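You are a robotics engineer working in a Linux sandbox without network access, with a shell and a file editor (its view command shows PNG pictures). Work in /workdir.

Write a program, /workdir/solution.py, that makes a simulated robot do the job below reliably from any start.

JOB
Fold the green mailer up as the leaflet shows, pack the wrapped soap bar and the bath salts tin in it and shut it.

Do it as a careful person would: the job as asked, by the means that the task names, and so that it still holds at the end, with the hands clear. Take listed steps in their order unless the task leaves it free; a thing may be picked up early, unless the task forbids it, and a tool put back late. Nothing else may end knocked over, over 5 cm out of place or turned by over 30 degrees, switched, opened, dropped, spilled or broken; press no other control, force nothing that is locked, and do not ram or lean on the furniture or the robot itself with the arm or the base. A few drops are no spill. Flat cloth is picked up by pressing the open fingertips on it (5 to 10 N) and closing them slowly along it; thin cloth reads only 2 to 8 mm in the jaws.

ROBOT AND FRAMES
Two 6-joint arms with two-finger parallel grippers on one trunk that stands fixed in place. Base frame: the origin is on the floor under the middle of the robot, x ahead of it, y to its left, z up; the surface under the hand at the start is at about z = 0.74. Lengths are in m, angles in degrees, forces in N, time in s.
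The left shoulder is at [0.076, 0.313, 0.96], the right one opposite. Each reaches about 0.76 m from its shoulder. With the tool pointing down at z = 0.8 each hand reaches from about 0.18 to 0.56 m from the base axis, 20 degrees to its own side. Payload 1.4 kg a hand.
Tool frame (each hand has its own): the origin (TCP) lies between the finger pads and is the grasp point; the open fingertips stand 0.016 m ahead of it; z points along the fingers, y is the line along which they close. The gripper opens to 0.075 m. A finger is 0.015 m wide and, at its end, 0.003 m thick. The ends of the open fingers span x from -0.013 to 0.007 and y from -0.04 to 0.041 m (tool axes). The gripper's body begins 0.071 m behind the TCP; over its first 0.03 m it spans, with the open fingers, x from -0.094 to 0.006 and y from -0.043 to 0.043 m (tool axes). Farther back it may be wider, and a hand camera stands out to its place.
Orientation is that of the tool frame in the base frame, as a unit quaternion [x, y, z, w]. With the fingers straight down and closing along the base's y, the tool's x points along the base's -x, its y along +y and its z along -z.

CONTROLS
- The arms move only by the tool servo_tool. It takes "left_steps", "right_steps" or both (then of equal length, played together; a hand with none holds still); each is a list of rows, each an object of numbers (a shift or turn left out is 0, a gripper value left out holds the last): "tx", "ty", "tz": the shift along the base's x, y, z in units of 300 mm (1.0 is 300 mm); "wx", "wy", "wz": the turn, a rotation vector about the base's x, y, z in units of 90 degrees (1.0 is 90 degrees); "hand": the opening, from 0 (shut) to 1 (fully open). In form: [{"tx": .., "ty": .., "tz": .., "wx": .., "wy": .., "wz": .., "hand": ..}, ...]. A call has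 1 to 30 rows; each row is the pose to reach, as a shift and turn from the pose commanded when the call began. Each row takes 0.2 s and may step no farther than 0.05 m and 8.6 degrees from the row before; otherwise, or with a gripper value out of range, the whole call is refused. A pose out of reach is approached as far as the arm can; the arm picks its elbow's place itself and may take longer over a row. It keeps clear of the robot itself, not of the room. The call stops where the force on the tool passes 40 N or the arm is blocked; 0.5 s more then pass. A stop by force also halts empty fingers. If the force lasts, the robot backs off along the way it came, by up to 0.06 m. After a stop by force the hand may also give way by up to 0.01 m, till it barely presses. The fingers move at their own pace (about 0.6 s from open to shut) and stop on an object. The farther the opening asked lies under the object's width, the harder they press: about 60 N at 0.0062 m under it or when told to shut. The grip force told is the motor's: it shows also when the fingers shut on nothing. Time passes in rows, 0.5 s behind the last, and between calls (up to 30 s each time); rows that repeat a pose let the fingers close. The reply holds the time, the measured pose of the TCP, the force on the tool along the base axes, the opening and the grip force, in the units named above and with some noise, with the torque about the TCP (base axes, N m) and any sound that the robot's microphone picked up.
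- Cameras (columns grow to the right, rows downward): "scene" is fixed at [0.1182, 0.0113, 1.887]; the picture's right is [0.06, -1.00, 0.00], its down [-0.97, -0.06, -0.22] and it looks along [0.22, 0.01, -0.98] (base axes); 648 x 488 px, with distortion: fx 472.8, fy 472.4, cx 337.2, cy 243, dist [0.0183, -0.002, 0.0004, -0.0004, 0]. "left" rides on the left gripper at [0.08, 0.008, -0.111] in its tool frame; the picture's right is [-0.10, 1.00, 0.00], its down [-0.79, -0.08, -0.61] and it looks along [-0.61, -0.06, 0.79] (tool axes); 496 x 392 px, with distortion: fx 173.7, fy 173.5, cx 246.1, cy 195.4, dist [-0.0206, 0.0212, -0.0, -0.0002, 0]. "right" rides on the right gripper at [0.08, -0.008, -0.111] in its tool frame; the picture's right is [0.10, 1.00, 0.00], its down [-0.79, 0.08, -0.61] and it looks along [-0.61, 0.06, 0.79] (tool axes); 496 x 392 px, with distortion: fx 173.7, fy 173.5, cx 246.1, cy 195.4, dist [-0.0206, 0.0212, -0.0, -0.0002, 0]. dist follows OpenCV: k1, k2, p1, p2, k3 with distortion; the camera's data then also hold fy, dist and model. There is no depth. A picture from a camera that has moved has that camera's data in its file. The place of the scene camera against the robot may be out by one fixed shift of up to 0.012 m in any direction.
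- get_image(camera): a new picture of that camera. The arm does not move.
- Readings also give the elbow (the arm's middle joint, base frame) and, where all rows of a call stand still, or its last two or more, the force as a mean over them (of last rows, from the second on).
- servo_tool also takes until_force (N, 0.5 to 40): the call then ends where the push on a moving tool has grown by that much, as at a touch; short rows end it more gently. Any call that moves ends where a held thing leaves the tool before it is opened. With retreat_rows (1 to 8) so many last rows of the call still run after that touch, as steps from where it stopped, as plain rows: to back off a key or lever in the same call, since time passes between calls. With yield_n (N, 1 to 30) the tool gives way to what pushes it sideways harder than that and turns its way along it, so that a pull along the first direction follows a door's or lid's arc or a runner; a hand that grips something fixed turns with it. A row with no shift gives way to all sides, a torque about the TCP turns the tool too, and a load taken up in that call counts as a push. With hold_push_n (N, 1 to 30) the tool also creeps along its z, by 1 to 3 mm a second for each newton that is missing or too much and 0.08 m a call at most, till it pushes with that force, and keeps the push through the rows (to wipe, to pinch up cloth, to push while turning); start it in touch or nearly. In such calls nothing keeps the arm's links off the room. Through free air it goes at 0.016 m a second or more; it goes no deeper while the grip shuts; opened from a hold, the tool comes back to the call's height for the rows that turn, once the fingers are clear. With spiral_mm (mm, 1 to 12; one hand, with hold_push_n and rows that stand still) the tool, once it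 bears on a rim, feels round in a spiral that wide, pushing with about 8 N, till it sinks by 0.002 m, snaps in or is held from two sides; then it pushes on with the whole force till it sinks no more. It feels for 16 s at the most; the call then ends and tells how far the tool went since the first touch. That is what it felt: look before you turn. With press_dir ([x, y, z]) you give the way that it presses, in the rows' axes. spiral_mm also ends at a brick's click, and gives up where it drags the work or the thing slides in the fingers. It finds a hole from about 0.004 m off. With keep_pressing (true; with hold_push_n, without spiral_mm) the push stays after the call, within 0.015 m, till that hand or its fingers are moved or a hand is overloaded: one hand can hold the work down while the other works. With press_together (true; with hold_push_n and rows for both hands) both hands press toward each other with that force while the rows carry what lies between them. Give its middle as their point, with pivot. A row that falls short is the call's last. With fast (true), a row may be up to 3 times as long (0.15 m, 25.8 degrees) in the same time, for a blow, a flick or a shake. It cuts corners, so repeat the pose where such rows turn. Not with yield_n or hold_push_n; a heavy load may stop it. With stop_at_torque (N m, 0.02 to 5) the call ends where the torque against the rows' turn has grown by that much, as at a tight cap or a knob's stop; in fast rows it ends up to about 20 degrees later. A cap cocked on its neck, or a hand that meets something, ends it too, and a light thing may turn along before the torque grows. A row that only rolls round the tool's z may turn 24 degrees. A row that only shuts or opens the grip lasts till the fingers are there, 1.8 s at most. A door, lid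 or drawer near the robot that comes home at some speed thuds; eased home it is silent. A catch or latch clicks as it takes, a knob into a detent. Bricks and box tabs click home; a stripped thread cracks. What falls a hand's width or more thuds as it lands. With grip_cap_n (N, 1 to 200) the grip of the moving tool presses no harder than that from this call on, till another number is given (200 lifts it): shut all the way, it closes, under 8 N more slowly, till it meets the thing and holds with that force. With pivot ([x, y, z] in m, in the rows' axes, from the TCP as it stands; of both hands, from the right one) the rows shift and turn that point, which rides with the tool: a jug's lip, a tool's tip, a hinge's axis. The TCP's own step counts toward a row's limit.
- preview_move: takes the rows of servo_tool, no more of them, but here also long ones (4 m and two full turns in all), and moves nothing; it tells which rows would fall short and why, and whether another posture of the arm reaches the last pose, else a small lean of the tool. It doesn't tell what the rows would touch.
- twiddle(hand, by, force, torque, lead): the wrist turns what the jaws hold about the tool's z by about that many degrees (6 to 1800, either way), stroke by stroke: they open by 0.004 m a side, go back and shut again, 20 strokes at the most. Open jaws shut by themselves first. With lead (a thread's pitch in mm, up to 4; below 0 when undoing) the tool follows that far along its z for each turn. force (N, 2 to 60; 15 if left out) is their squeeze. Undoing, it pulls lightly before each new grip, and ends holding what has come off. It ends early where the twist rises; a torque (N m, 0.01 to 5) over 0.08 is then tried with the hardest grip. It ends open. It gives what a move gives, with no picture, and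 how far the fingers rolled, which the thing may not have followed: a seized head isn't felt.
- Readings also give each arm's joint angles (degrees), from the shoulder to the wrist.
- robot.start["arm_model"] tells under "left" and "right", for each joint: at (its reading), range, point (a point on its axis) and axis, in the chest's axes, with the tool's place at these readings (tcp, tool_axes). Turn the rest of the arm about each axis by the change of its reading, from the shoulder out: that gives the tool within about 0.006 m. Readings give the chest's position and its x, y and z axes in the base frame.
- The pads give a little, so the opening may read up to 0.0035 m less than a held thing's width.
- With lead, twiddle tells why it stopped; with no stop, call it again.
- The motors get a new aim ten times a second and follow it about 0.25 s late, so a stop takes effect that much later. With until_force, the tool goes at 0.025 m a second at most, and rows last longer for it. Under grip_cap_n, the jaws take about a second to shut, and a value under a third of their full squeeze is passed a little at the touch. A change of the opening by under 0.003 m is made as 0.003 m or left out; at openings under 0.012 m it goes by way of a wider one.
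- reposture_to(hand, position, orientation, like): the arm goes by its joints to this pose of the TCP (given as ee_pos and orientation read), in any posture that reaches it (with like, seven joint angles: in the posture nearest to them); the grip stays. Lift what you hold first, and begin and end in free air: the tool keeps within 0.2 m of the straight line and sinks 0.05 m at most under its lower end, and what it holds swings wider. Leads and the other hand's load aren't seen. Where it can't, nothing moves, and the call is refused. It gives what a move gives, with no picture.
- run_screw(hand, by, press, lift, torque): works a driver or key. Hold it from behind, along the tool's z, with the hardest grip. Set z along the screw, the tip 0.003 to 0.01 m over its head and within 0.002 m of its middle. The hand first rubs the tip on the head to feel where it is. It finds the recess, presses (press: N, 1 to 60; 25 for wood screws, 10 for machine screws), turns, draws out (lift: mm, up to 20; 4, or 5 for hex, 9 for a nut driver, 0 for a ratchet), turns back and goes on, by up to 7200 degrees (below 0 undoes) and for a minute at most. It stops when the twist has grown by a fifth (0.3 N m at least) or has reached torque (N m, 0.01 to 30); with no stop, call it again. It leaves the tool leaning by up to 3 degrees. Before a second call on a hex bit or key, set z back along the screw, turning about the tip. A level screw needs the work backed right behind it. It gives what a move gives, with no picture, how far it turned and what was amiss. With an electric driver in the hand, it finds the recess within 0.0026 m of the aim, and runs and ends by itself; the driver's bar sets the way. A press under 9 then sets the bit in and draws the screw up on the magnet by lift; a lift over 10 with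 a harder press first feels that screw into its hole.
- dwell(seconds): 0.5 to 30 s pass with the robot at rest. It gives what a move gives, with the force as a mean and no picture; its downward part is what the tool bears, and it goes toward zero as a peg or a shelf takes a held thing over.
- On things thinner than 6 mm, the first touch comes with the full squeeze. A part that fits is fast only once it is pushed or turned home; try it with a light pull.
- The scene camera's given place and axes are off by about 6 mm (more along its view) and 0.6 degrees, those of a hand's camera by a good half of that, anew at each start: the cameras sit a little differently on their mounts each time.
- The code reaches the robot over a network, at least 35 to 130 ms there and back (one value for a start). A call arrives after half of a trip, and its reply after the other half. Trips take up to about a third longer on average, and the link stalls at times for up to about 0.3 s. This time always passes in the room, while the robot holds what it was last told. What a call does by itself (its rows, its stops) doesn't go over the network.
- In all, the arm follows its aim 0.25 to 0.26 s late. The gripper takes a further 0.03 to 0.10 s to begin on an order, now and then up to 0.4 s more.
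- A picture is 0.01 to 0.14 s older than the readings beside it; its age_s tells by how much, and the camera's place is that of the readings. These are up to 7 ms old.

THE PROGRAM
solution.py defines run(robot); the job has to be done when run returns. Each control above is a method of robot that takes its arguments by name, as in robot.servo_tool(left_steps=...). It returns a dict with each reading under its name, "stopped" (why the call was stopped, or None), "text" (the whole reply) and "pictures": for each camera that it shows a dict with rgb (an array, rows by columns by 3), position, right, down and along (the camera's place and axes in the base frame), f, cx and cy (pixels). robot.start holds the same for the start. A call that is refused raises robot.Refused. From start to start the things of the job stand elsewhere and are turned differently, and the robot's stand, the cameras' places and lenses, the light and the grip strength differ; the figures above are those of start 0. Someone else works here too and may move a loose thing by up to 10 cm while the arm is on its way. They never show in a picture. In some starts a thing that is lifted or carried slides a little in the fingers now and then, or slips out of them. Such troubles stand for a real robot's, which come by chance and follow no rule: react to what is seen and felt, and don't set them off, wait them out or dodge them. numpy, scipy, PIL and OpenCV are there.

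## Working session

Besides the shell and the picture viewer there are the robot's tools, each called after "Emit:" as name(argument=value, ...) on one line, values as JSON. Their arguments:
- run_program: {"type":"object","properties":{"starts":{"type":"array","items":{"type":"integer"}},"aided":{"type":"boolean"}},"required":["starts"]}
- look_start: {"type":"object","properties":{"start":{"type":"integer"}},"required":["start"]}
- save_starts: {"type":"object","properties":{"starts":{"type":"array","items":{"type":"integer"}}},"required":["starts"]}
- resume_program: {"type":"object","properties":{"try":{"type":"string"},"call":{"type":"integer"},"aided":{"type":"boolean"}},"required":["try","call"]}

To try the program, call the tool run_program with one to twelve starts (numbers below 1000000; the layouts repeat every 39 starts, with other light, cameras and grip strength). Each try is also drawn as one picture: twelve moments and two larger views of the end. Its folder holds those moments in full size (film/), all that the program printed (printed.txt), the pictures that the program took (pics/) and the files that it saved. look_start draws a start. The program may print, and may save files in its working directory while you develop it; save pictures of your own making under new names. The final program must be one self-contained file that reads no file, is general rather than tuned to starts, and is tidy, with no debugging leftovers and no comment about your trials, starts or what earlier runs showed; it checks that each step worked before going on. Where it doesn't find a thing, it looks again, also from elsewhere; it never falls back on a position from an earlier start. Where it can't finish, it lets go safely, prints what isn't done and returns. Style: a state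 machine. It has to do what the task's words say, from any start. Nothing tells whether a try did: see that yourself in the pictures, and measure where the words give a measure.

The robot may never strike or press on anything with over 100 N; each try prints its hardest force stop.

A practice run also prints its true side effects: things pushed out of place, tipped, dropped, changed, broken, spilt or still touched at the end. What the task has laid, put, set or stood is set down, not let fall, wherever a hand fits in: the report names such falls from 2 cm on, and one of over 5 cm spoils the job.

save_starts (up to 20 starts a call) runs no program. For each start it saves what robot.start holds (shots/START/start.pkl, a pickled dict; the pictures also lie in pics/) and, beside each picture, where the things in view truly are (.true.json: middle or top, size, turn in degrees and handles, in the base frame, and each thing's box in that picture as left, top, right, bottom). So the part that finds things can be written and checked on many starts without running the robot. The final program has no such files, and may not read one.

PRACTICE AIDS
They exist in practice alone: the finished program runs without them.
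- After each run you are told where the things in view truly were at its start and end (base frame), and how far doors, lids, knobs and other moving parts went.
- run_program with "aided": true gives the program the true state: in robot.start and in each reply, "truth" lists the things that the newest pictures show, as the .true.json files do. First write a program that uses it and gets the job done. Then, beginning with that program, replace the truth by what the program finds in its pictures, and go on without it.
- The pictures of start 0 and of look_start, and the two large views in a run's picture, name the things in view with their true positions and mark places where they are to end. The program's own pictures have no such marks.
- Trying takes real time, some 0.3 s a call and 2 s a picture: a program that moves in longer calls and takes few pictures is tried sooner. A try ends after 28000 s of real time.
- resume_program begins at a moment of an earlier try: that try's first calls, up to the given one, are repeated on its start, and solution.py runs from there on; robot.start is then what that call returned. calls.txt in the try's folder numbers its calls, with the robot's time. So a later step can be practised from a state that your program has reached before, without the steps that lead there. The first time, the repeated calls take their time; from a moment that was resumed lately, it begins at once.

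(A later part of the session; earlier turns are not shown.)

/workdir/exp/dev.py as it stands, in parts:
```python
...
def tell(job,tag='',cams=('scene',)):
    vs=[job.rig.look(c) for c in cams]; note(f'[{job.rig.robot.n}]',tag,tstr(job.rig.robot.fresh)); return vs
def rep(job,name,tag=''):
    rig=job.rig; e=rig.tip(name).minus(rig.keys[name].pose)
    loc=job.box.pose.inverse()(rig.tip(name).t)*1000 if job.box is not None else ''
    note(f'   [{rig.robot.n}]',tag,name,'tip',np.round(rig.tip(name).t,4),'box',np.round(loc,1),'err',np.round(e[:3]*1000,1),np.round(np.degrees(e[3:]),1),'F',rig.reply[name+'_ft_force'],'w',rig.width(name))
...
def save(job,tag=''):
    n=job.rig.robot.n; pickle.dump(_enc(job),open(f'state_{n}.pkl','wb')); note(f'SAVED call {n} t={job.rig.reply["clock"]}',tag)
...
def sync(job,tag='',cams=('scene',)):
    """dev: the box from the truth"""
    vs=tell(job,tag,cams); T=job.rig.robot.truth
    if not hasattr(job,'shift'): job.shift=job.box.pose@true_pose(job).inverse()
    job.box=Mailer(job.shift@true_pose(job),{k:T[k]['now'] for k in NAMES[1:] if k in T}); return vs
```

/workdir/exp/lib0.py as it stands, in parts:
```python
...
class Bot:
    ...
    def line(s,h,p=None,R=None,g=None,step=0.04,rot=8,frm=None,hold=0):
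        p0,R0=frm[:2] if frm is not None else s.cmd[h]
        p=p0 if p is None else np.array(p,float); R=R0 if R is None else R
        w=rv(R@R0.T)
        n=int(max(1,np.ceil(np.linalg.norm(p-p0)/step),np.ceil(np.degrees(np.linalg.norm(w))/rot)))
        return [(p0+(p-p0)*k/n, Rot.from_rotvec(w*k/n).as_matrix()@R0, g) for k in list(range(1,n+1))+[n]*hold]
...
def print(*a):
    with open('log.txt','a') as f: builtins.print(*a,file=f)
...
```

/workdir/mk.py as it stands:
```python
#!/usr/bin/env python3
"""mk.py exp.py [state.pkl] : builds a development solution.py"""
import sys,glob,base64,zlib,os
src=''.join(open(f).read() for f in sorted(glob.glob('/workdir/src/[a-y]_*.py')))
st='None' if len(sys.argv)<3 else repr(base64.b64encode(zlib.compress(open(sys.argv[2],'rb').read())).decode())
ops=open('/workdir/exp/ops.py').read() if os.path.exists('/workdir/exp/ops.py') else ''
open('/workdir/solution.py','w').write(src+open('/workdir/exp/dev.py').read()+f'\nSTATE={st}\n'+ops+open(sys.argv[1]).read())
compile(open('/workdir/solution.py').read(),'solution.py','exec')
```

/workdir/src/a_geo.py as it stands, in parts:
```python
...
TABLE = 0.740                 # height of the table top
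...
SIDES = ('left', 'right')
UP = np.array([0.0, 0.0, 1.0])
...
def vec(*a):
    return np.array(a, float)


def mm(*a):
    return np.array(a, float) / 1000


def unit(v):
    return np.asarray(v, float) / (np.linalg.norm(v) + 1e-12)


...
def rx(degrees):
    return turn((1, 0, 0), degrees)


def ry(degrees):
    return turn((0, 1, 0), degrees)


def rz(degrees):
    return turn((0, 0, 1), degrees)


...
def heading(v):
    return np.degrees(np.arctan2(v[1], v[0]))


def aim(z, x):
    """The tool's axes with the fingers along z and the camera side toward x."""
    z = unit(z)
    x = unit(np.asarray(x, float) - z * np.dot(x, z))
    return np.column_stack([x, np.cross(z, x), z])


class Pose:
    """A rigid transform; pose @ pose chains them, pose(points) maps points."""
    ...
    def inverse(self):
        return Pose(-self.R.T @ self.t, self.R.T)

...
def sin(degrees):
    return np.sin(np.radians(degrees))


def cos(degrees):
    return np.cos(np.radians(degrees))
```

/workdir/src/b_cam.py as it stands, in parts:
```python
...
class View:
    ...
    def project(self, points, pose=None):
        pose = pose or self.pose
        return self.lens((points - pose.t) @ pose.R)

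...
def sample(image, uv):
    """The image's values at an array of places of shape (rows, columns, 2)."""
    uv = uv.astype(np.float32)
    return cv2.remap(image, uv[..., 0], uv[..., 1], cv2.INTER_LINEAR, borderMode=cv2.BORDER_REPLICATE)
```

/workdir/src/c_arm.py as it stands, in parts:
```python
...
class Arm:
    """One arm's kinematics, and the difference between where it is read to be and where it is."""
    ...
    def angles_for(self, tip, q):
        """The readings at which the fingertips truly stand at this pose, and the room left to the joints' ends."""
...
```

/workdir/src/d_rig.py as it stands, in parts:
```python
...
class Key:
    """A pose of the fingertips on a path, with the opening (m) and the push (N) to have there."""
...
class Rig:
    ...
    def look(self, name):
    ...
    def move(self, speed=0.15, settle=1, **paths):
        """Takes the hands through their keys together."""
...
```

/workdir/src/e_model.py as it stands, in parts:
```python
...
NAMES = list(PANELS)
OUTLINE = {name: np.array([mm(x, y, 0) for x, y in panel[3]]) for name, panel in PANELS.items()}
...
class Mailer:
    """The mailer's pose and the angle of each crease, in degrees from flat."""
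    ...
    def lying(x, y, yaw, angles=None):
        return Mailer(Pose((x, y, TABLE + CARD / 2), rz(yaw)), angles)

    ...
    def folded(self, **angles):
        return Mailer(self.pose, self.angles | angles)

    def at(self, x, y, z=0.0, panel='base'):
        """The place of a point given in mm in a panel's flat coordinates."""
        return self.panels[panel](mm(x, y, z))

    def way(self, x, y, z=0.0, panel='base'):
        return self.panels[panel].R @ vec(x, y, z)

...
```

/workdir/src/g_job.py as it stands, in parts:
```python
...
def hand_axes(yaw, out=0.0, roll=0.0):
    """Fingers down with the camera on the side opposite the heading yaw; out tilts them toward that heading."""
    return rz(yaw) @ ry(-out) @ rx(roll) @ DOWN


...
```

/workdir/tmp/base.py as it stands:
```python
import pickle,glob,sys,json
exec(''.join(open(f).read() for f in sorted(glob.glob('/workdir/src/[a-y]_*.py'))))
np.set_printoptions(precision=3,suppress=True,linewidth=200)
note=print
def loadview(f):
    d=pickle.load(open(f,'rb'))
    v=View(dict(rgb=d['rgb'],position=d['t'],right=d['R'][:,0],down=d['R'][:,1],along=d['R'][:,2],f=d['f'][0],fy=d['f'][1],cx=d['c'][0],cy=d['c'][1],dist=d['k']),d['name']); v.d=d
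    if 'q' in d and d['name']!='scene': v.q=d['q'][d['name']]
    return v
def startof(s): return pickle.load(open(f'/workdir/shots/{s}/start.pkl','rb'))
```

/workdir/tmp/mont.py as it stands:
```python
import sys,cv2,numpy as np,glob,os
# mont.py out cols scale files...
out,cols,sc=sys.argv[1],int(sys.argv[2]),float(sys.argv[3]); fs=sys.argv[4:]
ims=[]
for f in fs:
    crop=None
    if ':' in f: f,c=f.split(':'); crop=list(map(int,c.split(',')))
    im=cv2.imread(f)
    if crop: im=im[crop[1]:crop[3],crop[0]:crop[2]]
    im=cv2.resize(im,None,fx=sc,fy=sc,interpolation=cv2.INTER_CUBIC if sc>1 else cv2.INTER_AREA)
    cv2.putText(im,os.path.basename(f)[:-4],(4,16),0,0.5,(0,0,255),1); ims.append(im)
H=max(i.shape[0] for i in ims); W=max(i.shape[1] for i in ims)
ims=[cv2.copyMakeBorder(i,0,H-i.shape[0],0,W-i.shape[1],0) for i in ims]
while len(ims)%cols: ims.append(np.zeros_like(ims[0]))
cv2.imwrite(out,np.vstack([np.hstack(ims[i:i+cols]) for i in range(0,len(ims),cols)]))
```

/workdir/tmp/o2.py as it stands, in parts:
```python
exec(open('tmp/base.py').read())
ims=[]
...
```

View /workdir/tmp/m.png

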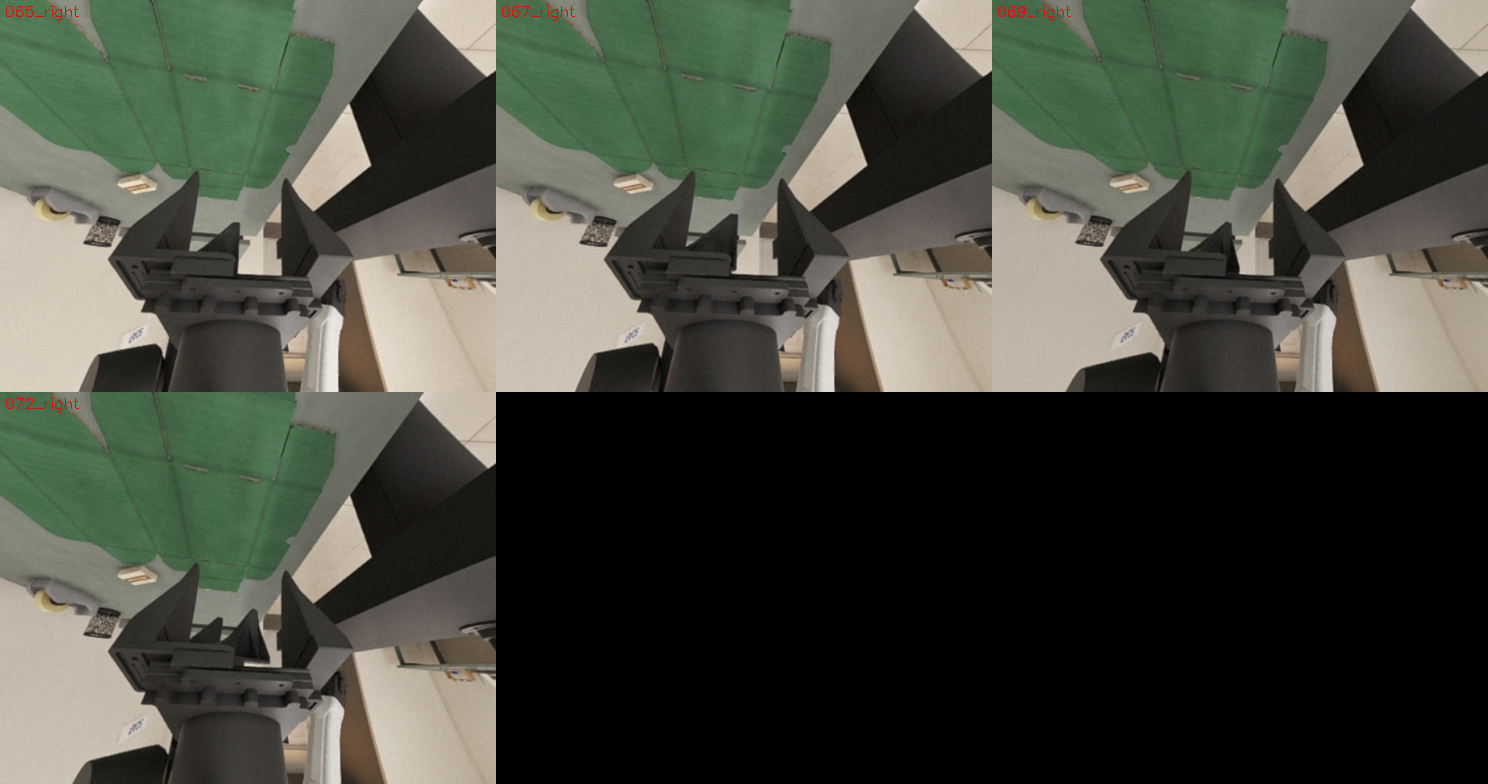

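```bash
cd /workdir && cat > exp/e16.py <<'E'
def main(job):
    rig=job.rig
    rig.move(right=Key((0.36,-0.06,0.80),hand_axes(70,75)@rz(180)@rz(180),0.075),left=Key((0.36,0.2,0.9),hand_axes(0),0)) if 0 else None
    rig.move(right=Key((0.36,-0.10,0.90),hand_axes(80,70),0.075),left=Key((0.36,0.2,0.9),hand_axes(0),0))
    for yaw in (-10,-100):
        for g in (0,0.075):
            rig.move(left=Key((0.375,0.03,0.77),hand_axes(yaw),g,wait=4)); rig.look('right')
E
./mk.py exp/e16.py runs/017_start8/state_49.pkl
```

```text
(no output)
```

Emit:
resume_program(try="017_start8", call=49, aided=true)

```text
start 8: the program ran to its end; ended at 79 s after 9 calls; force stops 0; side effects: none; picture: runs/023_start8/film.png
truly, at the start (base frame, m): green mailer middle [0.437, -0.01, 0.741], turned -93.0 degrees; wrapped soap bar middle [0.572, 0.149, 0.749], turned -123.0 degrees; green mailer inside top [0.441, -0.011, 0.742], turned -93.0 degrees; bath salts tin middle [0.582, -0.338, 0.749], turned 94.0 degrees; green mailer left inner wall middle [0.447, 0.178, 0.741], turned to 0.0 degrees (shut 90.0, open 0.0); green mailer left wall top middle [0.445, 0.145, 0.741], turned to 0.0 degrees (shut 90.0, open 0.0); green mailer right inner wall middle [0.428, -0.198, 0.741], turned to 0.0 degrees (shut 90.0, open 0.0); green mailer left front ear middle [0.358, 0.107, 0.741], turned to -0.0 degrees (shut 90.0, open 0.0); green mailer left outer wall middle [0.443, 0.111, 0.741], turned to -0.0 degrees (shut 90.0, open 0.0); green mailer right wall top middle [0.43, -0.165, 0.741], turned to 0.0 degrees (shut 90.0, open 0.0)
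truly, at the end (base frame, m): green mailer middle [0.369, 0.003, 0.741], turned -92.0 degrees; wrapped soap bar middle [0.559, 0.167, 0.749], turned -153.0 degrees; green mailer inside top [0.373, 0.002, 0.742], turned -92.0 degrees; bath salts tin middle [0.582, -0.338, 0.749], turned 94.0 degrees; green mailer left outer wall middle [0.374, 0.124, 0.741], turned to 0.0 degrees (shut 90.0, open 0.0); green mailer back wall middle [0.456, -0.001, 0.741], turned to -0.0 degrees (shut 90.0, open 0.0); green mailer front wall middle [0.283, 0.006, 0.741], turned to 0.0 degrees (shut 90.0, open 0.0); green mailer left back ear middle [0.459, 0.112, 0.741], turned to 0.0 degrees (shut 90.0, open 0.0); green mailer left wall top middle [0.376, 0.158, 0.741], turned to 0.0 degrees (shut 90.0, open 0.0); green mailer left front ear middle [0.289, 0.119, 0.741], turned to 0.0 degrees (shut 90.0, open 0.0); green mailer left inner wall middle [0.377, 0.19, 0.741], turned to 0.0 degrees (shut 90.0, open 0.0); green mailer right outer wall middle [0.364, -0.119, 0.741], turned to -0.0 degrees (shut 90.0, open 0.0); green mailer right wall top middle [0.363, -0.153, 0.741], turned to 0.0 degrees (shut 90.0, open 0.0); green mailer right back ear middle [0.45, -0.114, 0.741], turned to 0.0 degrees (shut 90.0, open 0.0); green mailer lid middle [0.542, -0.005, 0.741], turned to -0.0 degrees (shut 90.0, open 0.0); green mailer right inner wall middle [0.361, -0.185, 0.741], turned to 0.0 degrees (shut 90.0, open 0.0)
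truly, parts that move: green mailer left inner wall turns from 90 (shut) to 0 (open) degrees: 0 at the start, 0 to 0 on the way, 0 at the end; green mailer left wall top turns from 90 (shut) to 0 (open) degrees: 0 at the start, 0 to 0 on the way, 0 at the end; green mailer right inner wall turns from 90 (shut) to 0 (open) degrees: 0 at the start, 0 to 0 on the way, 0 at the end; green mailer left front ear turns from 90 (shut) to 0 (open) degrees: -0 at the start, -0 to -0 on the way, 0 at the end; green mailer left outer wall turns from 90 (shut) to 0 (open) degrees: -0 at the start, -0 to -0 on the way, 0 at the end; green mailer right wall top turns from 90 (shut) to 0 (open) degrees: 0 at the start, 0 to 0 on the way, 0 at the end; green mailer right front ear turns from 90 (shut) to 0 (open) degrees: 0 at the start, 0 to 0 on the way, 0 at the end; green mailer right outer wall turns from 90 (shut) to 0 (open) degrees: -0 at the start, -0 to -0 on the way, -0 at the end
```

```bash
cd /workdir && ./lg; python3 tmp/mont.py tmp/m.png 2 1.5 $(ls runs/023_start8/pics/*right.png)
```

```text
== /workdir/runs/023_start8
SAVED call 58 t=78.8 end
```

View /workdir/tmp/m.png

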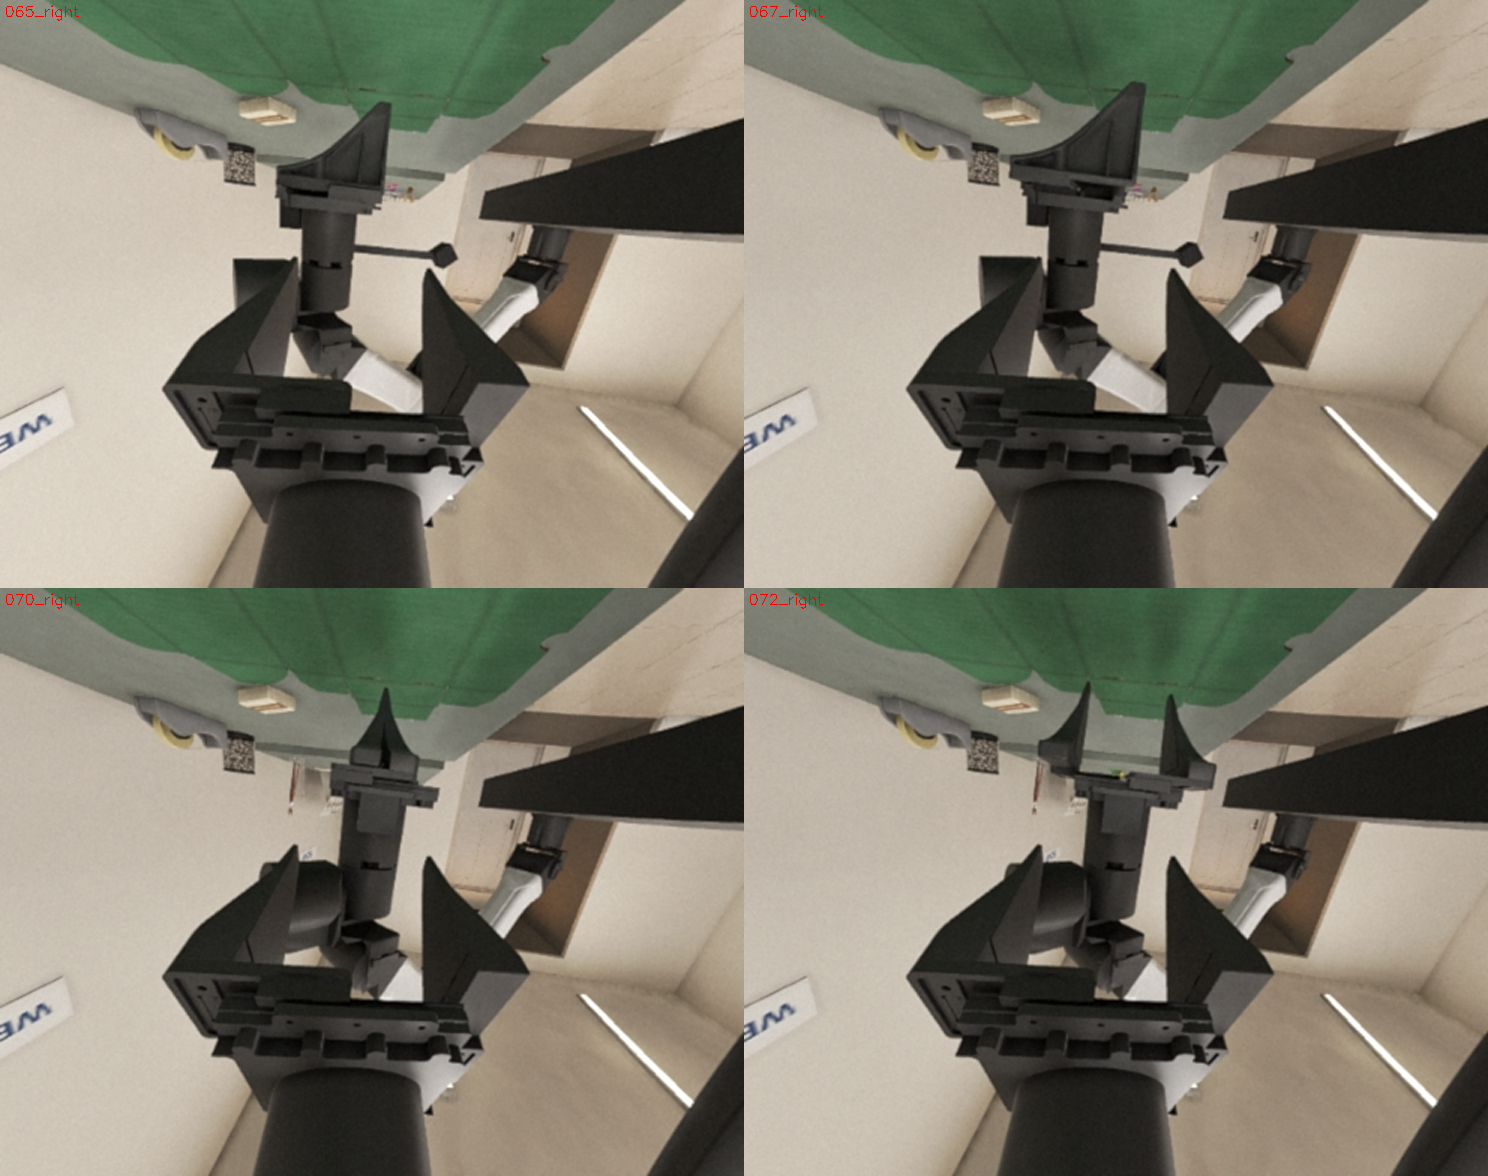

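```bash
cd /workdir && cat > tmp/prof.py <<'E'
exec(open('tmp/base.py').read())
fs=sorted(glob.glob('runs/023_start8/view_*right.pkl')); ims=[]
for i,f in enumerate(fs):
    v=loadview(f); t,R,w=v.d['tips']['left']; T=Pose(t,R)
    A,Z=np.meshgrid(np.arange(-110,110,0.5),np.arange(-220,15,0.5))
    if i<2: P=np.stack([A,np.full_like(A,w*500*np.sign(T.inverse()(v.pose.t)[1])),Z],-1)
    else: P=np.stack([np.full_like(A,-20),A,Z],-1)
    im=np.clip(sample(v.colour,v.project(T(P/1000)))*1.6,0,255).astype(np.uint8)[...,::-1].copy()
    for a in range(-100,101,20):
        cv2.line(im,(2*(a+110),0),(2*(a+110),470),(0,0,255) if a==0 else (255,200,0),1); cv2.putText(im,str(a),(2*(a+110)-10,466),0,0.33,(0,0,255))
    for z in range(-200,1,20):
        cv2.line(im,(0,2*(z+220)),(440,2*(z+220)),(255,200,0),1); cv2.putText(im,str(z),(0,2*(z+220)),0,0.33,(0,0,255))
    ims.append(im)
cv2.imwrite('tmp/m.png',np.vstack([np.hstack(ims[:2]),np.hstack(ims[2:])]))
E
python3 tmp/prof.py
```

```text
(no output)
```

View /workdir/tmp/m.png

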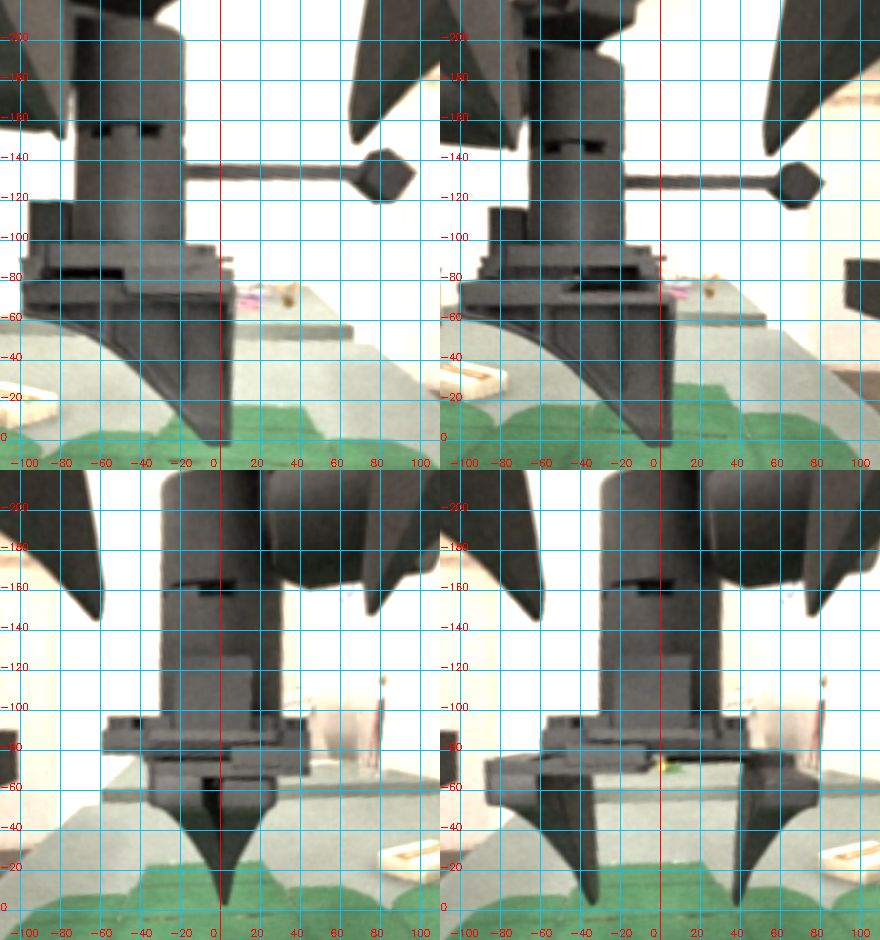

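```bash
cd /workdir && cat > tmp/plan.py <<'E'
exec(open('/workdir/tmp/base.py').read())
import itertools
from scipy.spatial import cKDTree
START=startof(8)
ARMS={n:Arm(n,START) for n in SIDES}
HAND={-1:'left',1:'right'}
_cl={}
def cloud(opening=0.0):
    k=round(opening*1000)
    if k in _cl: return _cl[k]
    P=[]; g=k/2
    for z in np.r_[0:24:3,24:72:4]:
        x0=np.interp(z,[0,20,40,52,62,72],[-7,-26,-47,-64,-94,-94]); th=np.interp(z,[0,20,40,55,72],[2.5,8,15,24,24])
        for s in (-1,1):
            for x in np.linspace(x0,6,max(3,int((6-x0)/5))): P+=[(x,s*(g+th),-z)]+([(x,s*g,-z)] if k>4 else [])
            for y in np.linspace(0,th,max(2,int(th/5))): P+=[(x0,s*(g+y),-z),(6,s*(g+y),-z)]
    for z in (72,80,88,97):
        w=max(44,g+24) if z<81 else 44
        for x in np.linspace(-94,6,18): P+=[(x,w,-z),(x,-w,-z)]
        for y in np.linspace(-w,w,16): P+=[(-94,y,-z),(6,y,-z)]
    for x in np.linspace(-94,6,12):
        for y in np.linspace(-44,44,10): P+=[(x,y,-72)]
    for z in range(100,230,8):
        r=30 if z<160 else 40
        for a in range(0,360,20): P.append((-44+r*cos(a),r*sin(a),-z))
    for z in (105,112,120):
        for y in (-20,-10,0,10,20): P.append((-94,y,-z))
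    for x in range(-14,70,6): P.append((x,0,-133))
    for d in itertools.product((-1,0,1),repeat=3):
        if any(d): P.append(tuple(vec(82,0,-131)+17*unit(d)))
    _cl[k]=np.array(P)/1000; return _cl[k]
def polydist(P,Q):
    """distance of 2d points to polygon (0 inside)"""
    A=Q[:,:2]; B=np.roll(A,-1,0); d=B-A; w=P[:,None,:]-A[None]
    t=np.clip((w*d).sum(-1)/(d*d).sum(-1),0,1); dist=np.linalg.norm(w-t[...,None]*d,axis=-1).min(1)
    c=((A[:,1]>P[:,None,1])!=(B[:,1]>P[:,None,1]))&(w[...,0]<d[:,0]*w[...,1]/(d[:,1]+1e-15))
    return np.where(c.sum(1)%2==1,0,dist)
_GR={}
for _n in NAMES:
    Q=OUTLINE[_n]; lo=Q[:,:2].min(0)-0.06; hi=Q[:,:2].max(0)+0.06
    X,Y=np.meshgrid(np.arange(lo[0],hi[0],0.001),np.arange(lo[1],hi[1],0.001),indexing='ij')
    _GR[_n]=(lo,polydist(np.c_[X.ravel(),Y.ravel()],Q).reshape(X.shape))
def pdist(P,box,n):
    L=box.panels[n].inverse()(P); lo,G=_GR[n]; ij=np.clip(np.round((L[:,:2]-lo)*1000).astype(int),0,np.array(G.shape)-1)
    return np.hypot(G[ij[:,0],ij[:,1]],L[:,2])*1000-1
def clear(pose,opening,box,touch=(),others=(),tipzone=0.022):
    """dict of clearances in mm; panels in touch are only checked against the hand beyond the tip zone"""
    C=cloud(opening); P=pose(C); far=C[:,2]<-tipzone; out={}
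    for n in NAMES:
        if n=='base' or (abs(box.panels[n].R[2,2]-1)<1e-4 and box.panels[n](OUTLINE[n][0])[2]<TABLE+0.002): continue
        d=pdist(P[far] if n in touch else P,box,n).min(); out[n]=d+(4 if n in touch else 0)
    out['table']=(P[far,2].min()-TABLE-0.002)*1000
    for tree in others: out['hand']=tree.query(P[::3],distance_upper_bound=0.1)[0].min()*1000-12
    return out
def tree(pose,opening=0): return cKDTree(pose(cloud(opening)))
def lean(box,s,side=0,front=0,twist=0):
    return box.pose.R@rx(front)@ry(s*side)@rz(s*twist)@aim((0,0,-1),(0,-1,0))
_seed={}
def room(name,pose):
    arm=ARMS[name]; a=heading(pose(mm(-44,0,-200))-vec(0.06,arm.side*0.3,0))
    if name not in _seed: _seed[name]=arm.angles_for(Pose((0.33,arm.side*0.1,0.85),hand_axes(-arm.side*40)),arm.q)[0]
    q,r=arm.angles_for(pose,_seed[name])
    return min(r,(175-np.degrees(q[2]))*0.5),np.degrees(q)
def search(s,path,grid,others=(),top=8,need=None,test=None):
    """path: list of (point, opening, box, touch); the same orientation all along"""
    res=[]
    for o in itertools.product(*grid):
        worst=(99,'')
        if test and not test(lean(path[0][2],s,*o)): continue
        for p,g,b,touch in path:
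            c=clear(Pose(p,lean(b,s,*o)),g,b,touch,others); n=min(c,key=c.get); worst=min(worst,(c[n],n))
            if worst[0]<1: break
        if worst[0]<1: continue
        r=min(room(HAND[s],Pose(p+vec(dx,0,0),lean(b,s,*o)))[0] for p,g,b,touch in (path[0],path[len(path)//2],path[-1]) for dx in (-0.012,0.012))
        if r>2: res.append((min(worst[0],r*1.5,20)+0.02*(min(worst[0],40)+min(r,30)),o,round(worst[0],1),worst[1],round(r,1)))
    res.sort(reverse=True)
    for r in res[:top]: print('  ',r[1:])
    if not res: print('   none')
    return res
def draw(items,fn='/workdir/tmp/m.png',sc=1.1):
    """items: list of (box,[(pose,opening)])"""
    rows=[]
    for box,hands in items:
        ims=[]
        for ax,org in (((0,1),(230,300)),((0,2),(230,330)),((1,2),(230,330))):
            im=np.full((int(400*sc),int(460*sc),3),255,np.uint8)
            def uv(P):
                L=box.pose.inverse()(P)*1000; return np.round(np.c_[org[0]+L[:,ax[0]],org[1]-(100 if ax==(0,1) else 0)-L[:,ax[1]]]*sc).astype(np.int32)
            for n in NAMES: cv2.polylines(im,[uv(box.panels[n](OUTLINE[n]))],True,(0,130,0),1,cv2.LINE_AA)
            for (pose,g),c in zip(hands,((0,0,200),(200,0,0),(0,160,220),(200,0,200))):
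                for p in uv(pose(cloud(g))): cv2.circle(im,tuple(map(int,p)),1,c,-1)
            ims.append(im)
        rows.append(np.hstack(ims))
    cv2.imwrite(fn,np.vstack(rows))
B0=Mailer.lying(0.36,0,-90)
E
cat > tmp/p1.py <<'E'
exec(open('tmp/plan.py').read())
import time; t=time.time()
b=B0
print('pin, flat / walls up'); W=b.folded(back=92,front=90)
for s in (1,):
    for y in (-10,0):
      search(s,[(W.at(s*25,y,2),0,W.folded(earFR=80,earBR=80,earFL=80,earBL=80),()),(W.at(s*25,y,2),0,W,())],(range(0,46,8),range(0,31,8),range(0,136,22)))
print(time.time()-t)
pinp=tree(Pose(b.at(25,-5,2),lean(b,1,30,8,90)))
print('back ear 0..60'); s=-1
def ear(n,angs,x=126,y=None):
    return [(W.folded(**{n:a}).at(s*x,(1 if 'B' in n else -1)*y,-6,n),0,W.folded(**{n:a}),(n,)) for a in angs]
G=(range(0,71,10),range(-20,51,10),range(-40,136,20))
search(s,ear('earBL',(-12,0,30,60),128,88),G,[pinp])
print('back ear 60..145');search(s,ear('earBL',(60,90,120,145),128,92),G,[pinp])
print('back ear all');search(s,ear('earBL',(-12,0,30,60,90,120,145),128,88),G,[pinp])
print('front ear all');search(s,ear('earFL',(-12,0,30,60,90,120,145),128,88),G,[pinp])
print(time.time()-t)
E
python3 tmp/p1.py
```

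```text
pin, flat / walls up
   ((0, 0, 88), np.float64(11.1), 'front', np.float64(42.6))
   ((8, 0, 88), np.float64(10.1), 'front', np.float64(38.4))
   ((16, 0, 88), np.float64(7.2), 'front', np.float64(34.4))
   ((0, 8, 88), np.float64(5.3), 'front', np.float64(38.9))
   ((16, 0, 110), np.float64(5.0), 'front', np.float64(32.3))
   ((8, 8, 88), np.float64(4.3), 'front', np.float64(34.5))
   ((24, 0, 88), np.float64(3.4), 'front', np.float64(30.8))
   ((24, 0, 110), np.float64(2.3), 'front', np.float64(28.7))
   ((24, 0, 110), np.float64(8.3), 'lid', np.float64(29.8))
   ((16, 0, 110), np.float64(7.2), 'wingR', np.float64(33.4))
   ((8, 0, 110), np.float64(6.7), 'wingR', np.float64(37.3))
   ((0, 8, 88), np.float64(5.4), 'front', np.float64(39.9))
   ((32, 0, 110), np.float64(5.3), 'earFR', np.float64(26.6))
   ((0, 0, 88), np.float64(4.3), 'lid', np.float64(41.3))
   ((8, 0, 88), np.float64(3.9), 'lid', np.float64(39.6))
   ((8, 8, 88), np.float64(3.7), 'front', np.float64(35.5))
0.6032142639160156
back ear 0..60
   ((60, 20, 120), np.float64(12.5), 'earBL', np.float64(9.1))
   ((60, 30, 100), np.float64(12.1), 'earBL', np.float64(10.7))
   ((70, -20, 40), np.float64(11.8), 'table', np.float64(16.7))
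   ((70, -10, 20), np.float64(11.7), 'earBL', np.float64(17.4))
   ((60, 0, 0), np.float64(11.4), 'earBL', np.float64(27.8))
   ((70, -10, 40), np.float64(11.4), 'earBL', np.float64(17.4))
   ((60, -20, 20), np.float64(11.3), 'earBL', np.float64(26.3))
   ((60, -10, 0), np.float64(11.2), 'earBL', np.float64(27.3))
back ear 60..145
   ((50, 30, 80), np.float64(7.0), 'wingL', np.float64(11.6))
   ((50, 20, 120), np.float64(5.8), 'wingL', np.float64(12.2))
   ((60, 30, 100), np.float64(5.0), 'earFL', np.float64(10.6))
   ((50, 30, 100), np.float64(4.9), 'earFL', np.float64(10.0))
   ((60, 30, 80), np.float64(4.8), 'wingL', np.float64(12.0))
   ((40, 20, 120), np.float64(4.5), 'hand', np.float64(12.9))
   ((20, 50, -20), np.float64(3.8), 'wingL', np.float64(8.7))
   ((60, 20, 120), np.float64(3.2), 'wingL', np.float64(12.0))
back ear all
   ((50, 20, 120), np.float64(3.6), 'wingL', np.float64(12.2))
   ((60, 20, 120), np.float64(3.2), 'wingL', np.float64(9.1))
   ((60, 30, 100), np.float64(2.0), 'earFL', np.float64(10.7))
   ((50, 30, 100), np.float64(1.1), 'earFL', np.float64(10.0))
   ((70, 20, 120), np.float64(1.2), 'earFL', np.float64(5.2))
front ear all
   ((50, -20, 120), np.float64(9.2), 'earFL', np.float64(17.2))
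   ((50, -10, 100), np.float64(8.9), 'earFL', np.float64(15.7))
   ((60, -10, 100), np.float64(7.8), 'table', np.float64(14.6))
   ((60, 0, 80), np.float64(6.5), 'wingL', np.float64(12.2))
   ((50, 0, 80), np.float64(6.4), 'wingL', np.float64(13.0))
   ((60, 10, 80), np.float64(6.3), 'front', np.float64(8.1))
   ((40, 0, 80), np.float64(6.1), 'wingL', np.float64(14.6))
   ((60, 0, 100), np.float64(6.1), 'earFL', np.float64(10.3))
9.670489072799683
```

```bash
cd /workdir && cat > tmp/p1.py <<'E'
exec(open('tmp/plan.py').read())
for x0 in (0.34,0.36):
  b=Mailer.lying(x0,0,-90)
  for tw in (0,45,90):
    print(x0,'tuck tw',tw,[(f,[round(room('left',Pose(b.at(-45,297,z),lean(b,-1,0,f,tw)))[0]) for z in (0,30)]) for f in (15,20,25,30,35,40,50)])
    print(x0,'wing tw',tw,[(f,[round(room('left',Pose(b.at(-100,229,z),lean(b,-1,0,f,tw)))[0]) for z in (0,30)]) for f in (15,20,25,30,35,40,50)])
    print(x0,'frontw tw',tw,[(f,[round(room('left',Pose(b.at(-45,-129,z),lean(b,-1,0,f,tw)))[0]) for z in (0,30)]) for f in (0,-10,-15,-20,-30)])
    print(x0,'side tw',tw,[(f,[round(room('left',Pose(b.at(-228,0,z),lean(b,-1,f,0,tw)))[0]) for z in (0,30)]) for f in (-15,0,30,45,60)])
E
python3 tmp/p1.py
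```

```text
0.34 tuck tw 0 [(15, [-90, -90]), (20, [-90, -90]), (25, [-90, -90]), (30, [-90, -90]), (35, [29, 26]), (40, [47, 46]), (50, [53, 53])]
0.34 wing tw 0 [(15, [33, 28]), (20, [47, 42]), (25, [55, 53]), (30, [50, 51]), (35, [46, 47]), (40, [43, 43]), (50, [37, 37])]
0.34 frontw tw 0 [(0, [-8, 22]), (-10, [4, 31]), (-15, [8, 33]), (-20, [12, 33]), (-30, [15, 29])]
0.34 side tw 0 [(-15, [31, 32]), (0, [28, 29]), (30, [27, 28]), (45, [29, 29]), (60, [31, 31])]
0.34 tuck tw 45 [(15, [-90, -90]), (20, [-90, -90]), (25, [-90, -90]), (30, [-90, -90]), (35, [15, -90]), (40, [41, 40]), (50, [50, 54])]
0.34 wing tw 45 [(15, [32, 27]), (20, [46, 42]), (25, [56, 53]), (30, [51, 52]), (35, [47, 48]), (40, [44, 44]), (50, [38, 38])]
0.34 frontw tw 45 [(0, [-8, 10]), (-10, [0, 26]), (-15, [2, 32]), (-20, [5, 33]), (-30, [30, 27])]
0.34 side tw 45 [(-15, [31, 32]), (0, [28, 29]), (30, [25, 26]), (45, [27, 27]), (60, [30, 30])]
0.34 tuck tw 90 [(15, [-90, -90]), (20, [-90, -90]), (25, [-90, -90]), (30, [-90, -90]), (35, [38, 38]), (40, [45, 49]), (50, [48, 52])]
0.34 wing tw 90 [(15, [42, 38]), (20, [53, 49]), (25, [51, 52]), (30, [48, 48]), (35, [44, 45]), (40, [42, 42]), (50, [37, 37])]
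0.34 frontw tw 90 [(0, [-9, 1]), (-10, [7, 7]), (-15, [16, 16]), (-20, [24, 24]), (-30, [33, 28])]
0.34 side tw 90 [(-15, [28, 29]), (0, [24, 25]), (30, [21, 22]), (45, [21, 21]), (60, [3, 3])]
0.36 tuck tw 0 [(15, [-90, -90]), (20, [-90, -90]), (25, [-90, -90]), (30, [-90, -90]), (35, [-90, -90]), (40, [30, 28]), (50, [49, 52])]
0.36 wing tw 0 [(15, [-90, -90]), (20, [36, 33]), (25, [52, 48]), (30, [55, 55]), (35, [50, 51]), (40, [46, 46]), (50, [40, 40])]
0.36 frontw tw 0 [(0, [-8, 22]), (-10, [4, 33]), (-15, [8, 35]), (-20, [12, 35]), (-30, [29, 25])]
0.36 side tw 0 [(-15, [34, 35]), (0, [31, 32]), (30, [30, 31]), (45, [32, 32]), (60, [31, 31])]
0.36 tuck tw 45 [(15, [-90, -90]), (20, [-90, -90]), (25, [-90, -90]), (30, [-90, -90]), (35, [-90, -90]), (40, [17, 10]), (50, [45, 49])]
0.36 wing tw 45 [(15, [-90, -90]), (20, [35, 32]), (25, [51, 48]), (30, [55, 56]), (35, [51, 51]), (40, [47, 47]), (50, [41, 41])]
0.36 frontw tw 45 [(0, [-8, 22]), (-10, [1, 30]), (-15, [13, 32]), (-20, [25, 34]), (-30, [28, 24])]
0.36 side tw 45 [(-15, [34, 34]), (0, [30, 31]), (30, [28, 29]), (45, [29, 30]), (60, [30, 30])]
0.36 tuck tw 90 [(15, [-90, -90]), (20, [-90, -90]), (25, [-90, -90]), (30, [-90, -90]), (35, [-90, -90]), (40, [37, 37]), (50, [44, 49])]
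0.36 wing tw 90 [(15, [35, 30]), (20, [48, 44]), (25, [54, 54]), (30, [51, 52]), (35, [48, 48]), (40, [45, 45]), (50, [40, 40])]
0.36 frontw tw 90 [(0, [11, 11]), (-10, [27, 27]), (-15, [36, 36]), (-20, [38, 35]), (-30, [29, 25])]
0.36 side tw 90 [(-15, [31, 31]), (0, [27, 28]), (30, [24, 24]), (45, [21, 21]), (60, [5, 5])]
```

```bash
cd /workdir && cat > tmp/p1.py <<'E'
exec(open('tmp/plan.py').read())
s=-1
pinp=tree(Pose(B0.at(15,-10,2),lean(B0,1,30,15,90)))
G=(range(0,91,10),range(-50,71,10),range(-60,136,20))
for a in (25,35,50,65,80,100,120,140,165):
    b=B0.folded(back=a); print('alpha',a)
    search(s,[(b.at(-72,116,-6,'back'),0,b,('back','lid'))],G,[pinp] if a<=120 else [],top=5)
E
python3 tmp/p1.py | sed 's/np.float64//g'
```

```text
alpha 25
   ((0, 40, 20), (7.7), 'wingL', (31.9))
   ((0, 30, 40), (7.4), 'wingL', (37.8))
   ((0, 30, 20), (7.0), 'wingL', (37.4))
   ((0, 20, 40), (6.6), 'wingL', (44.1))
   ((10, 40, 20), (6.6), 'wingL', (28.3))
alpha 35
   ((0, 40, 20), (7.0), 'wingL', (31.6))
   ((0, 30, 40), (6.6), 'wingL', (37.5))
   ((10, 50, 20), (6.6), 'wingL', (23.6))
   ((10, 40, 40), (6.0), 'earBL', (28.2))
   ((10, 60, 20), (6.2), 'earBL', (20.2))
alpha 50
   ((0, 40, 40), (6.4), 'wingL', (31.5))
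   ((0, 50, 20), (6.4), 'wingL', (26.3))
   ((10, 60, 20), (6.3), 'hand', (19.2))
   ((0, 40, 20), (5.8), 'wingL', (30.9))
   ((10, 50, 40), (5.5), 'hand', (23.1))
alpha 65
   ((10, 40, 20), (3.7), 'wingL', (26.1))
   ((20, 50, 40), (3.8), 'wingL', (19.1))
   ((10, 40, 40), (3.3), 'wingL', (26.4))
   ((0, 0, 100), (3.0), 'lid', (27.3))
   ((10, 60, 0), (3.1), 'wingL', (17.2))
alpha 80
   ((60, -40, 20), (2.2), 'wingL', (4.9))
   ((50, -30, 20), (1.8), 'wingL', (12.2))
   ((20, 60, 20), (1.7), 'wingL', (14.3))
   ((60, -30, 0), (1.4), 'wingL', (24.3))
   ((30, -20, 20), (1.5), 'wingL', (12.2))
alpha 100
   ((30, -30, -60), (6.5), 'earBL', (11.3))
   ((30, -30, -40), (6.4), 'wingL', (7.8))
   ((20, -20, 40), (5.6), 'wingL', (9.9))
   ((50, -40, -40), (5.3), 'wingL', (9.8))
   ((0, -10, 20), (5.2), 'wingL', (8.7))
alpha 120
   ((0, -10, -40), (9.7), 'wingL', (21.6))
   ((10, -10, -40), (9.1), 'wingL', (30.1))
   ((10, -20, -40), (9.3), 'wingL', (14.4))
   ((0, -20, -60), (9.3), 'wingL', (8.4))
   ((10, -20, -60), (9.1), 'wingL', (17.3))
alpha 140
   ((0, -10, -40), (9.9), 'wingL', (26.7))
   ((0, 0, -40), (9.9), 'wingL', (38.2))
   ((0, 10, -40), (9.7), 'wingL', (32.6))
   ((0, -20, -40), (10.0), 'wingL', (11.6))
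   ((10, -20, -40), (9.9), 'wingL', (20.3))
alpha 165
   ((0, -10, -20), (10.5), 'wingL', (30.6))
   ((0, -20, -20), (10.7), 'wingL', (15.7))
   ((10, -10, -20), (10.4), 'wingL', (39.1))
   ((10, -20, -20), (10.5), 'wingL', (24.4))
   ((20, -10, -20), (10.3), 'wingL', (36.8))
```

```bash
cd /workdir && sed -i 's/tipzone=0.022/tipzone=-1/; s/out\[.table.\]=(P\[far,2\]/out["table"]=(P[C[:,2]<-0.02,2]/' tmp/plan.py && python3 - <<'E'
s=open('/workdir/tmp/plan.py').read()
s=s.replace("d=pdist(P[far] if n in touch else P,box,n).min(); out[n]=d+(4 if n in touch else 0)","D=pdist(P,box,n); out[n]=D.min() if n not in touch or D.min()<1.5 else D[C[:,2]<-0.022].min()+3")
open('/workdir/tmp/plan.py','w').write(s)
E
sed -i 's/-72,116,-6/-70,116,-10/' tmp/p1.py; python3 tmp/p1.py | sed 's/np.float64//g'
```

```text
alpha 25
   none
alpha 35
   none
alpha 50
   none
alpha 65
   ((50, -30, 0), (3.6), 'wingL', (4.9))
alpha 80
   ((50, -30, 20), (6.1), 'wingL', (10.7))
   ((30, -20, 20), (5.9), 'lid', (10.5))
   ((60, -30, 20), (5.2), 'wingL', (22.7))
   ((60, -30, 0), (4.6), 'wingL', (23.5))
   ((70, -30, 20), (4.7), 'wingL', (15.1))
alpha 100
   ((30, -30, -60), (10.9), 'wingL', (10.1))
   ((30, -30, -40), (10.8), 'wingL', (6.4))
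   ((20, -20, 40), (9.4), 'wingL', (8.1))
   ((20, -20, 60), (9.1), 'wingL', (9.9))
   ((30, -20, 40), (8.8), 'wingL', (18.2))
alpha 120
   ((0, -10, -40), (13.5), 'wingL', (20.4))
   ((10, -10, -40), (13.2), 'wingL', (29.0))
   ((10, -20, -40), (13.4), 'wingL', (13.1))
   ((20, -20, -40), (13.2), 'wingL', (21.5))
   ((0, -10, -60), (13.0), 'wingL', (23.0))
alpha 140
   ((0, -10, -40), (13.7), 'wingL', (25.6))
   ((0, 0, -40), (13.6), 'wingL', (38.9))
   ((0, 10, -40), (13.5), 'wingL', (33.1))
   ((10, -10, -40), (13.5), 'wingL', (34.1))
   ((0, -20, -40), (13.8), 'wingL', (10.3))
alpha 165
   ((0, -10, -20), (14.3), 'wingL', (29.6))
   ((0, -20, -20), (14.4), 'wingL', (14.7))
   ((10, -10, -20), (14.1), 'wingL', (38.2))
   ((10, -20, -20), (14.2), 'wingL', (23.6))
   ((0, -10, -40), (14.0), 'wingL', (31.7))
```

```bash
cd /workdir && cat > tmp/p1.py <<'E'
exec(open('tmp/plan.py').read())
s=-1
pinp=tree(Pose(B0.at(35,-15,2),lean(B0,1,30,15,90)))
def fork(b,o,g,off,x=-70,y=122):
    R=lean(b,s,*o); n=b.way(0,0,1,'back'); yv=R[:,1]*np.sign(R[:,1]@n)
    return Pose(b.at(x,y,-off,'back')+yv*g/2,R)
for g in (0.04,0.075):
 for a,off in ((15,14),(25,14),(40,10),(60,8),(80,7),(100,7),(120,7),(140,7),(160,7)):
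    b=B0.folded(back=a); res=[]
    for o in itertools.product(range(40,91,8),range(-50,31,10),range(-60,161,10)):
        p=fork(b,o,g,off)
        if abs(p.R[:,1]@b.way(0,0,1,'back'))<0.6: continue
        c=clear(p,g,b,('back','lid'),[pinp] if a<=120 else []); n=min(c,key=c.get)
        if c[n]<1.5: continue
        r=room('left',p)[0]
        if r>3: res.append((round(min(c[n],r),1),o,n,round(r)))
    res.sort(reverse=True); print(g,a,res[:4])
E
python3 tmp/p1.py | sed 's/np.float64//g'
```

```text
0.04 15 []
0.04 25 []
0.04 40 [((3.7), (72, -50, 90), 'wingL', 8), ((2.5), (88, 30, -10), 'wingL', 5), ((2.4), (88, 20, 0), 'wingL', 5), ((2.3), (88, 10, 10), 'wingL', 5)]
0.04 60 [((2.4), (88, 10, 30), 'table', 5), ((2.4), (88, 0, 40), 'table', 5), ((2.4), (88, -10, 50), 'table', 5), ((2.4), (72, -40, 100), 'wingL', 12)]
0.04 80 [((3.6), (56, -40, -50), 'table', 18), ((3.4), (72, -20, 100), 'wingL', 15), ((1.8), (64, -20, 100), 'wingL', 22), ((1.8), (56, -30, -50), 'earBL', 29)]
0.04 100 [((5.7), (56, -30, -50), 'wingL', 29), ((4.4), (56, -20, -50), 'wingL', 30), ((3.4), (72, 0, 100), 'wingL', 19), ((3.3), (56, -40, -40), 'table', 22)]
0.04 120 [((3.4), (72, 20, 100), 'wingL', 14), ((2.9), (72, -10, 130), 'wingL', 17), ((2.4), (64, -20, 140), 'wingL', 8), ((1.8), (64, 20, 100), 'wingL', 14)]
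0.04 140 [((2.9), (72, 10, 130), 'wingL', 13), ((2.4), (64, 0, 140), 'wingL', 10), ((1.7), (56, 30, -50), 'table', 17)]
0.04 160 []
0.075 15 []
0.075 25 []
0.075 40 [((5.3), (88, 30, 0), 'wingL', 6), ((5.0), (88, 30, -10), 'wingL', 5), ((5.0), (88, 30, -20), 'earBL', 5), ((4.4), (88, 30, -30), 'earBL', 5)]
0.075 60 [((4.0), (88, 30, 10), 'earBL', 6), ((3.7), (88, 20, 20), 'wingL', 6), ((3.7), (80, -30, 90), 'wingL', 7), ((3.7), (72, -30, 90), 'wingL', 13)]
0.075 80 [((3.6), (56, -40, -50), 'table', 21), ((3.5), (88, -50, 100), 'earBL', 4), ((3.1), (88, -10, 60), 'wingL', 5), ((3.1), (48, -40, -40), 'wingL', 12)]
0.075 100 [((10.2), (40, -30, -20), 'wingL', 22), ((9.9), (40, -30, -30), 'wingL', 23), ((9.6), (40, -40, -40), 'wingL', 11), ((9.4), (48, -40, -40), 'wingL', 17)]
0.075 120 [((12.6), (40, -20, -30), 'wingL', 39), ((12.3), (40, -30, -30), 'table', 29), ((12.1), (40, -30, -40), 'wingL', 31), ((11.5), (40, -20, -20), 'table', 41)]
0.075 140 [((9.1), (40, -10, -50), 'wingL', 28), ((7.8), (40, 0, -30), 'table', 27), ((7.7), (40, -20, -40), 'table', 34), ((7.6), (40, 0, -40), 'table', 26)]
0.075 160 []
```

```bash
cd /workdir && cat > exp/ops.py <<'E'
HAND={-1:'left',1:'right'}
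def lean(box,s,side=0,front=0,twist=0):
    return box.pose.R@rx(front)@ry(s*side)@rz(s*twist)@aim((0,0,-1),(0,-1,0))
def pin(job,s,x=25,y=-10,o=(25,5,90),force=15):
    b=job.box; R=lean(b,s,*o); p=b.at(s*x,y,2)
    job.rig.move(**{HAND[s]:[Key(b.at(s*(x+110),y-20,130),R,0),Key(p+0.09*UP,R),Key(p+0.02*UP,R),Key(p,R,speed=0.05),Key(p,R,push=-force*UP,wait=1)]})
def unpin(job,s):
    k=job.rig.keys[HAND[s]]; b=job.box
    job.rig.move(**{HAND[s]:[Key(k.pose.t,k.pose.R),Key(k.pose.t+b.way(s*0.03,0,0.08),k.pose.R),Key(b.at(s*190,-50,130),k.pose.R)]})
def tip_up(job,s,hinge,panel,edge,normal,R,angle=45,N=6,gap0=11,away=None):
    """friction lift of the panel's edge point (mm, flat coordinates)"""
    rig=job.rig; b=job.box; name=HAND[s]; n=unit(vec(*normal,0)); e=vec(*edge,0)
    def key(a,gap,push,down,lift=0,speed=0.02):
        m=b.folded(**{hinge:a}); return Key(m.at(*e,panel)+b.way(*n)*gap/1000+lift*UP,R,0,push=-push*m.way(*n,panel)-down*UP,speed=speed)
    rig.move(**{name:[key(0,gap0+3,0,0,0.05,None),key(0,gap0+3,0,0,0.015,None)]})
    rig.move(**{name:[key(0,gap0+3,0,0,speed=0.04),key(0,gap0+3,0,3),key(0,gap0-9,2,3),key(0,gap0-9,N,2)]+[key(a,gap0-9,N,0) for a in range(5,angle+1,5)]})
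    tell(job,'tip_up '+panel,(name,)); rep(job,name)
    k=key(angle,gap0-9,0,0)
    rig.move(**{name:[k,Key(k.pose.t+b.way(*away)/1000,R,speed=0.08)]})
E
cat > exp/e17.py <<'E'
def main(job):
    rig=job.rig; sync(job); b=job.box
    pin(job,1,0,-10,(30,10,90)); rep(job,'right')
    tip_up(job,-1,'back','wingL',(-100,217.1),(-0.345,0.938),lean(b,-1,0,28,-20),45,5,gap0=15,away=(-70,10,30))
    sync(job,'released',('left','scene')); save(job)
E
./mk.py exp/e17.py runs/017_start8/state_49.pkl
```

```text
(no output)
```

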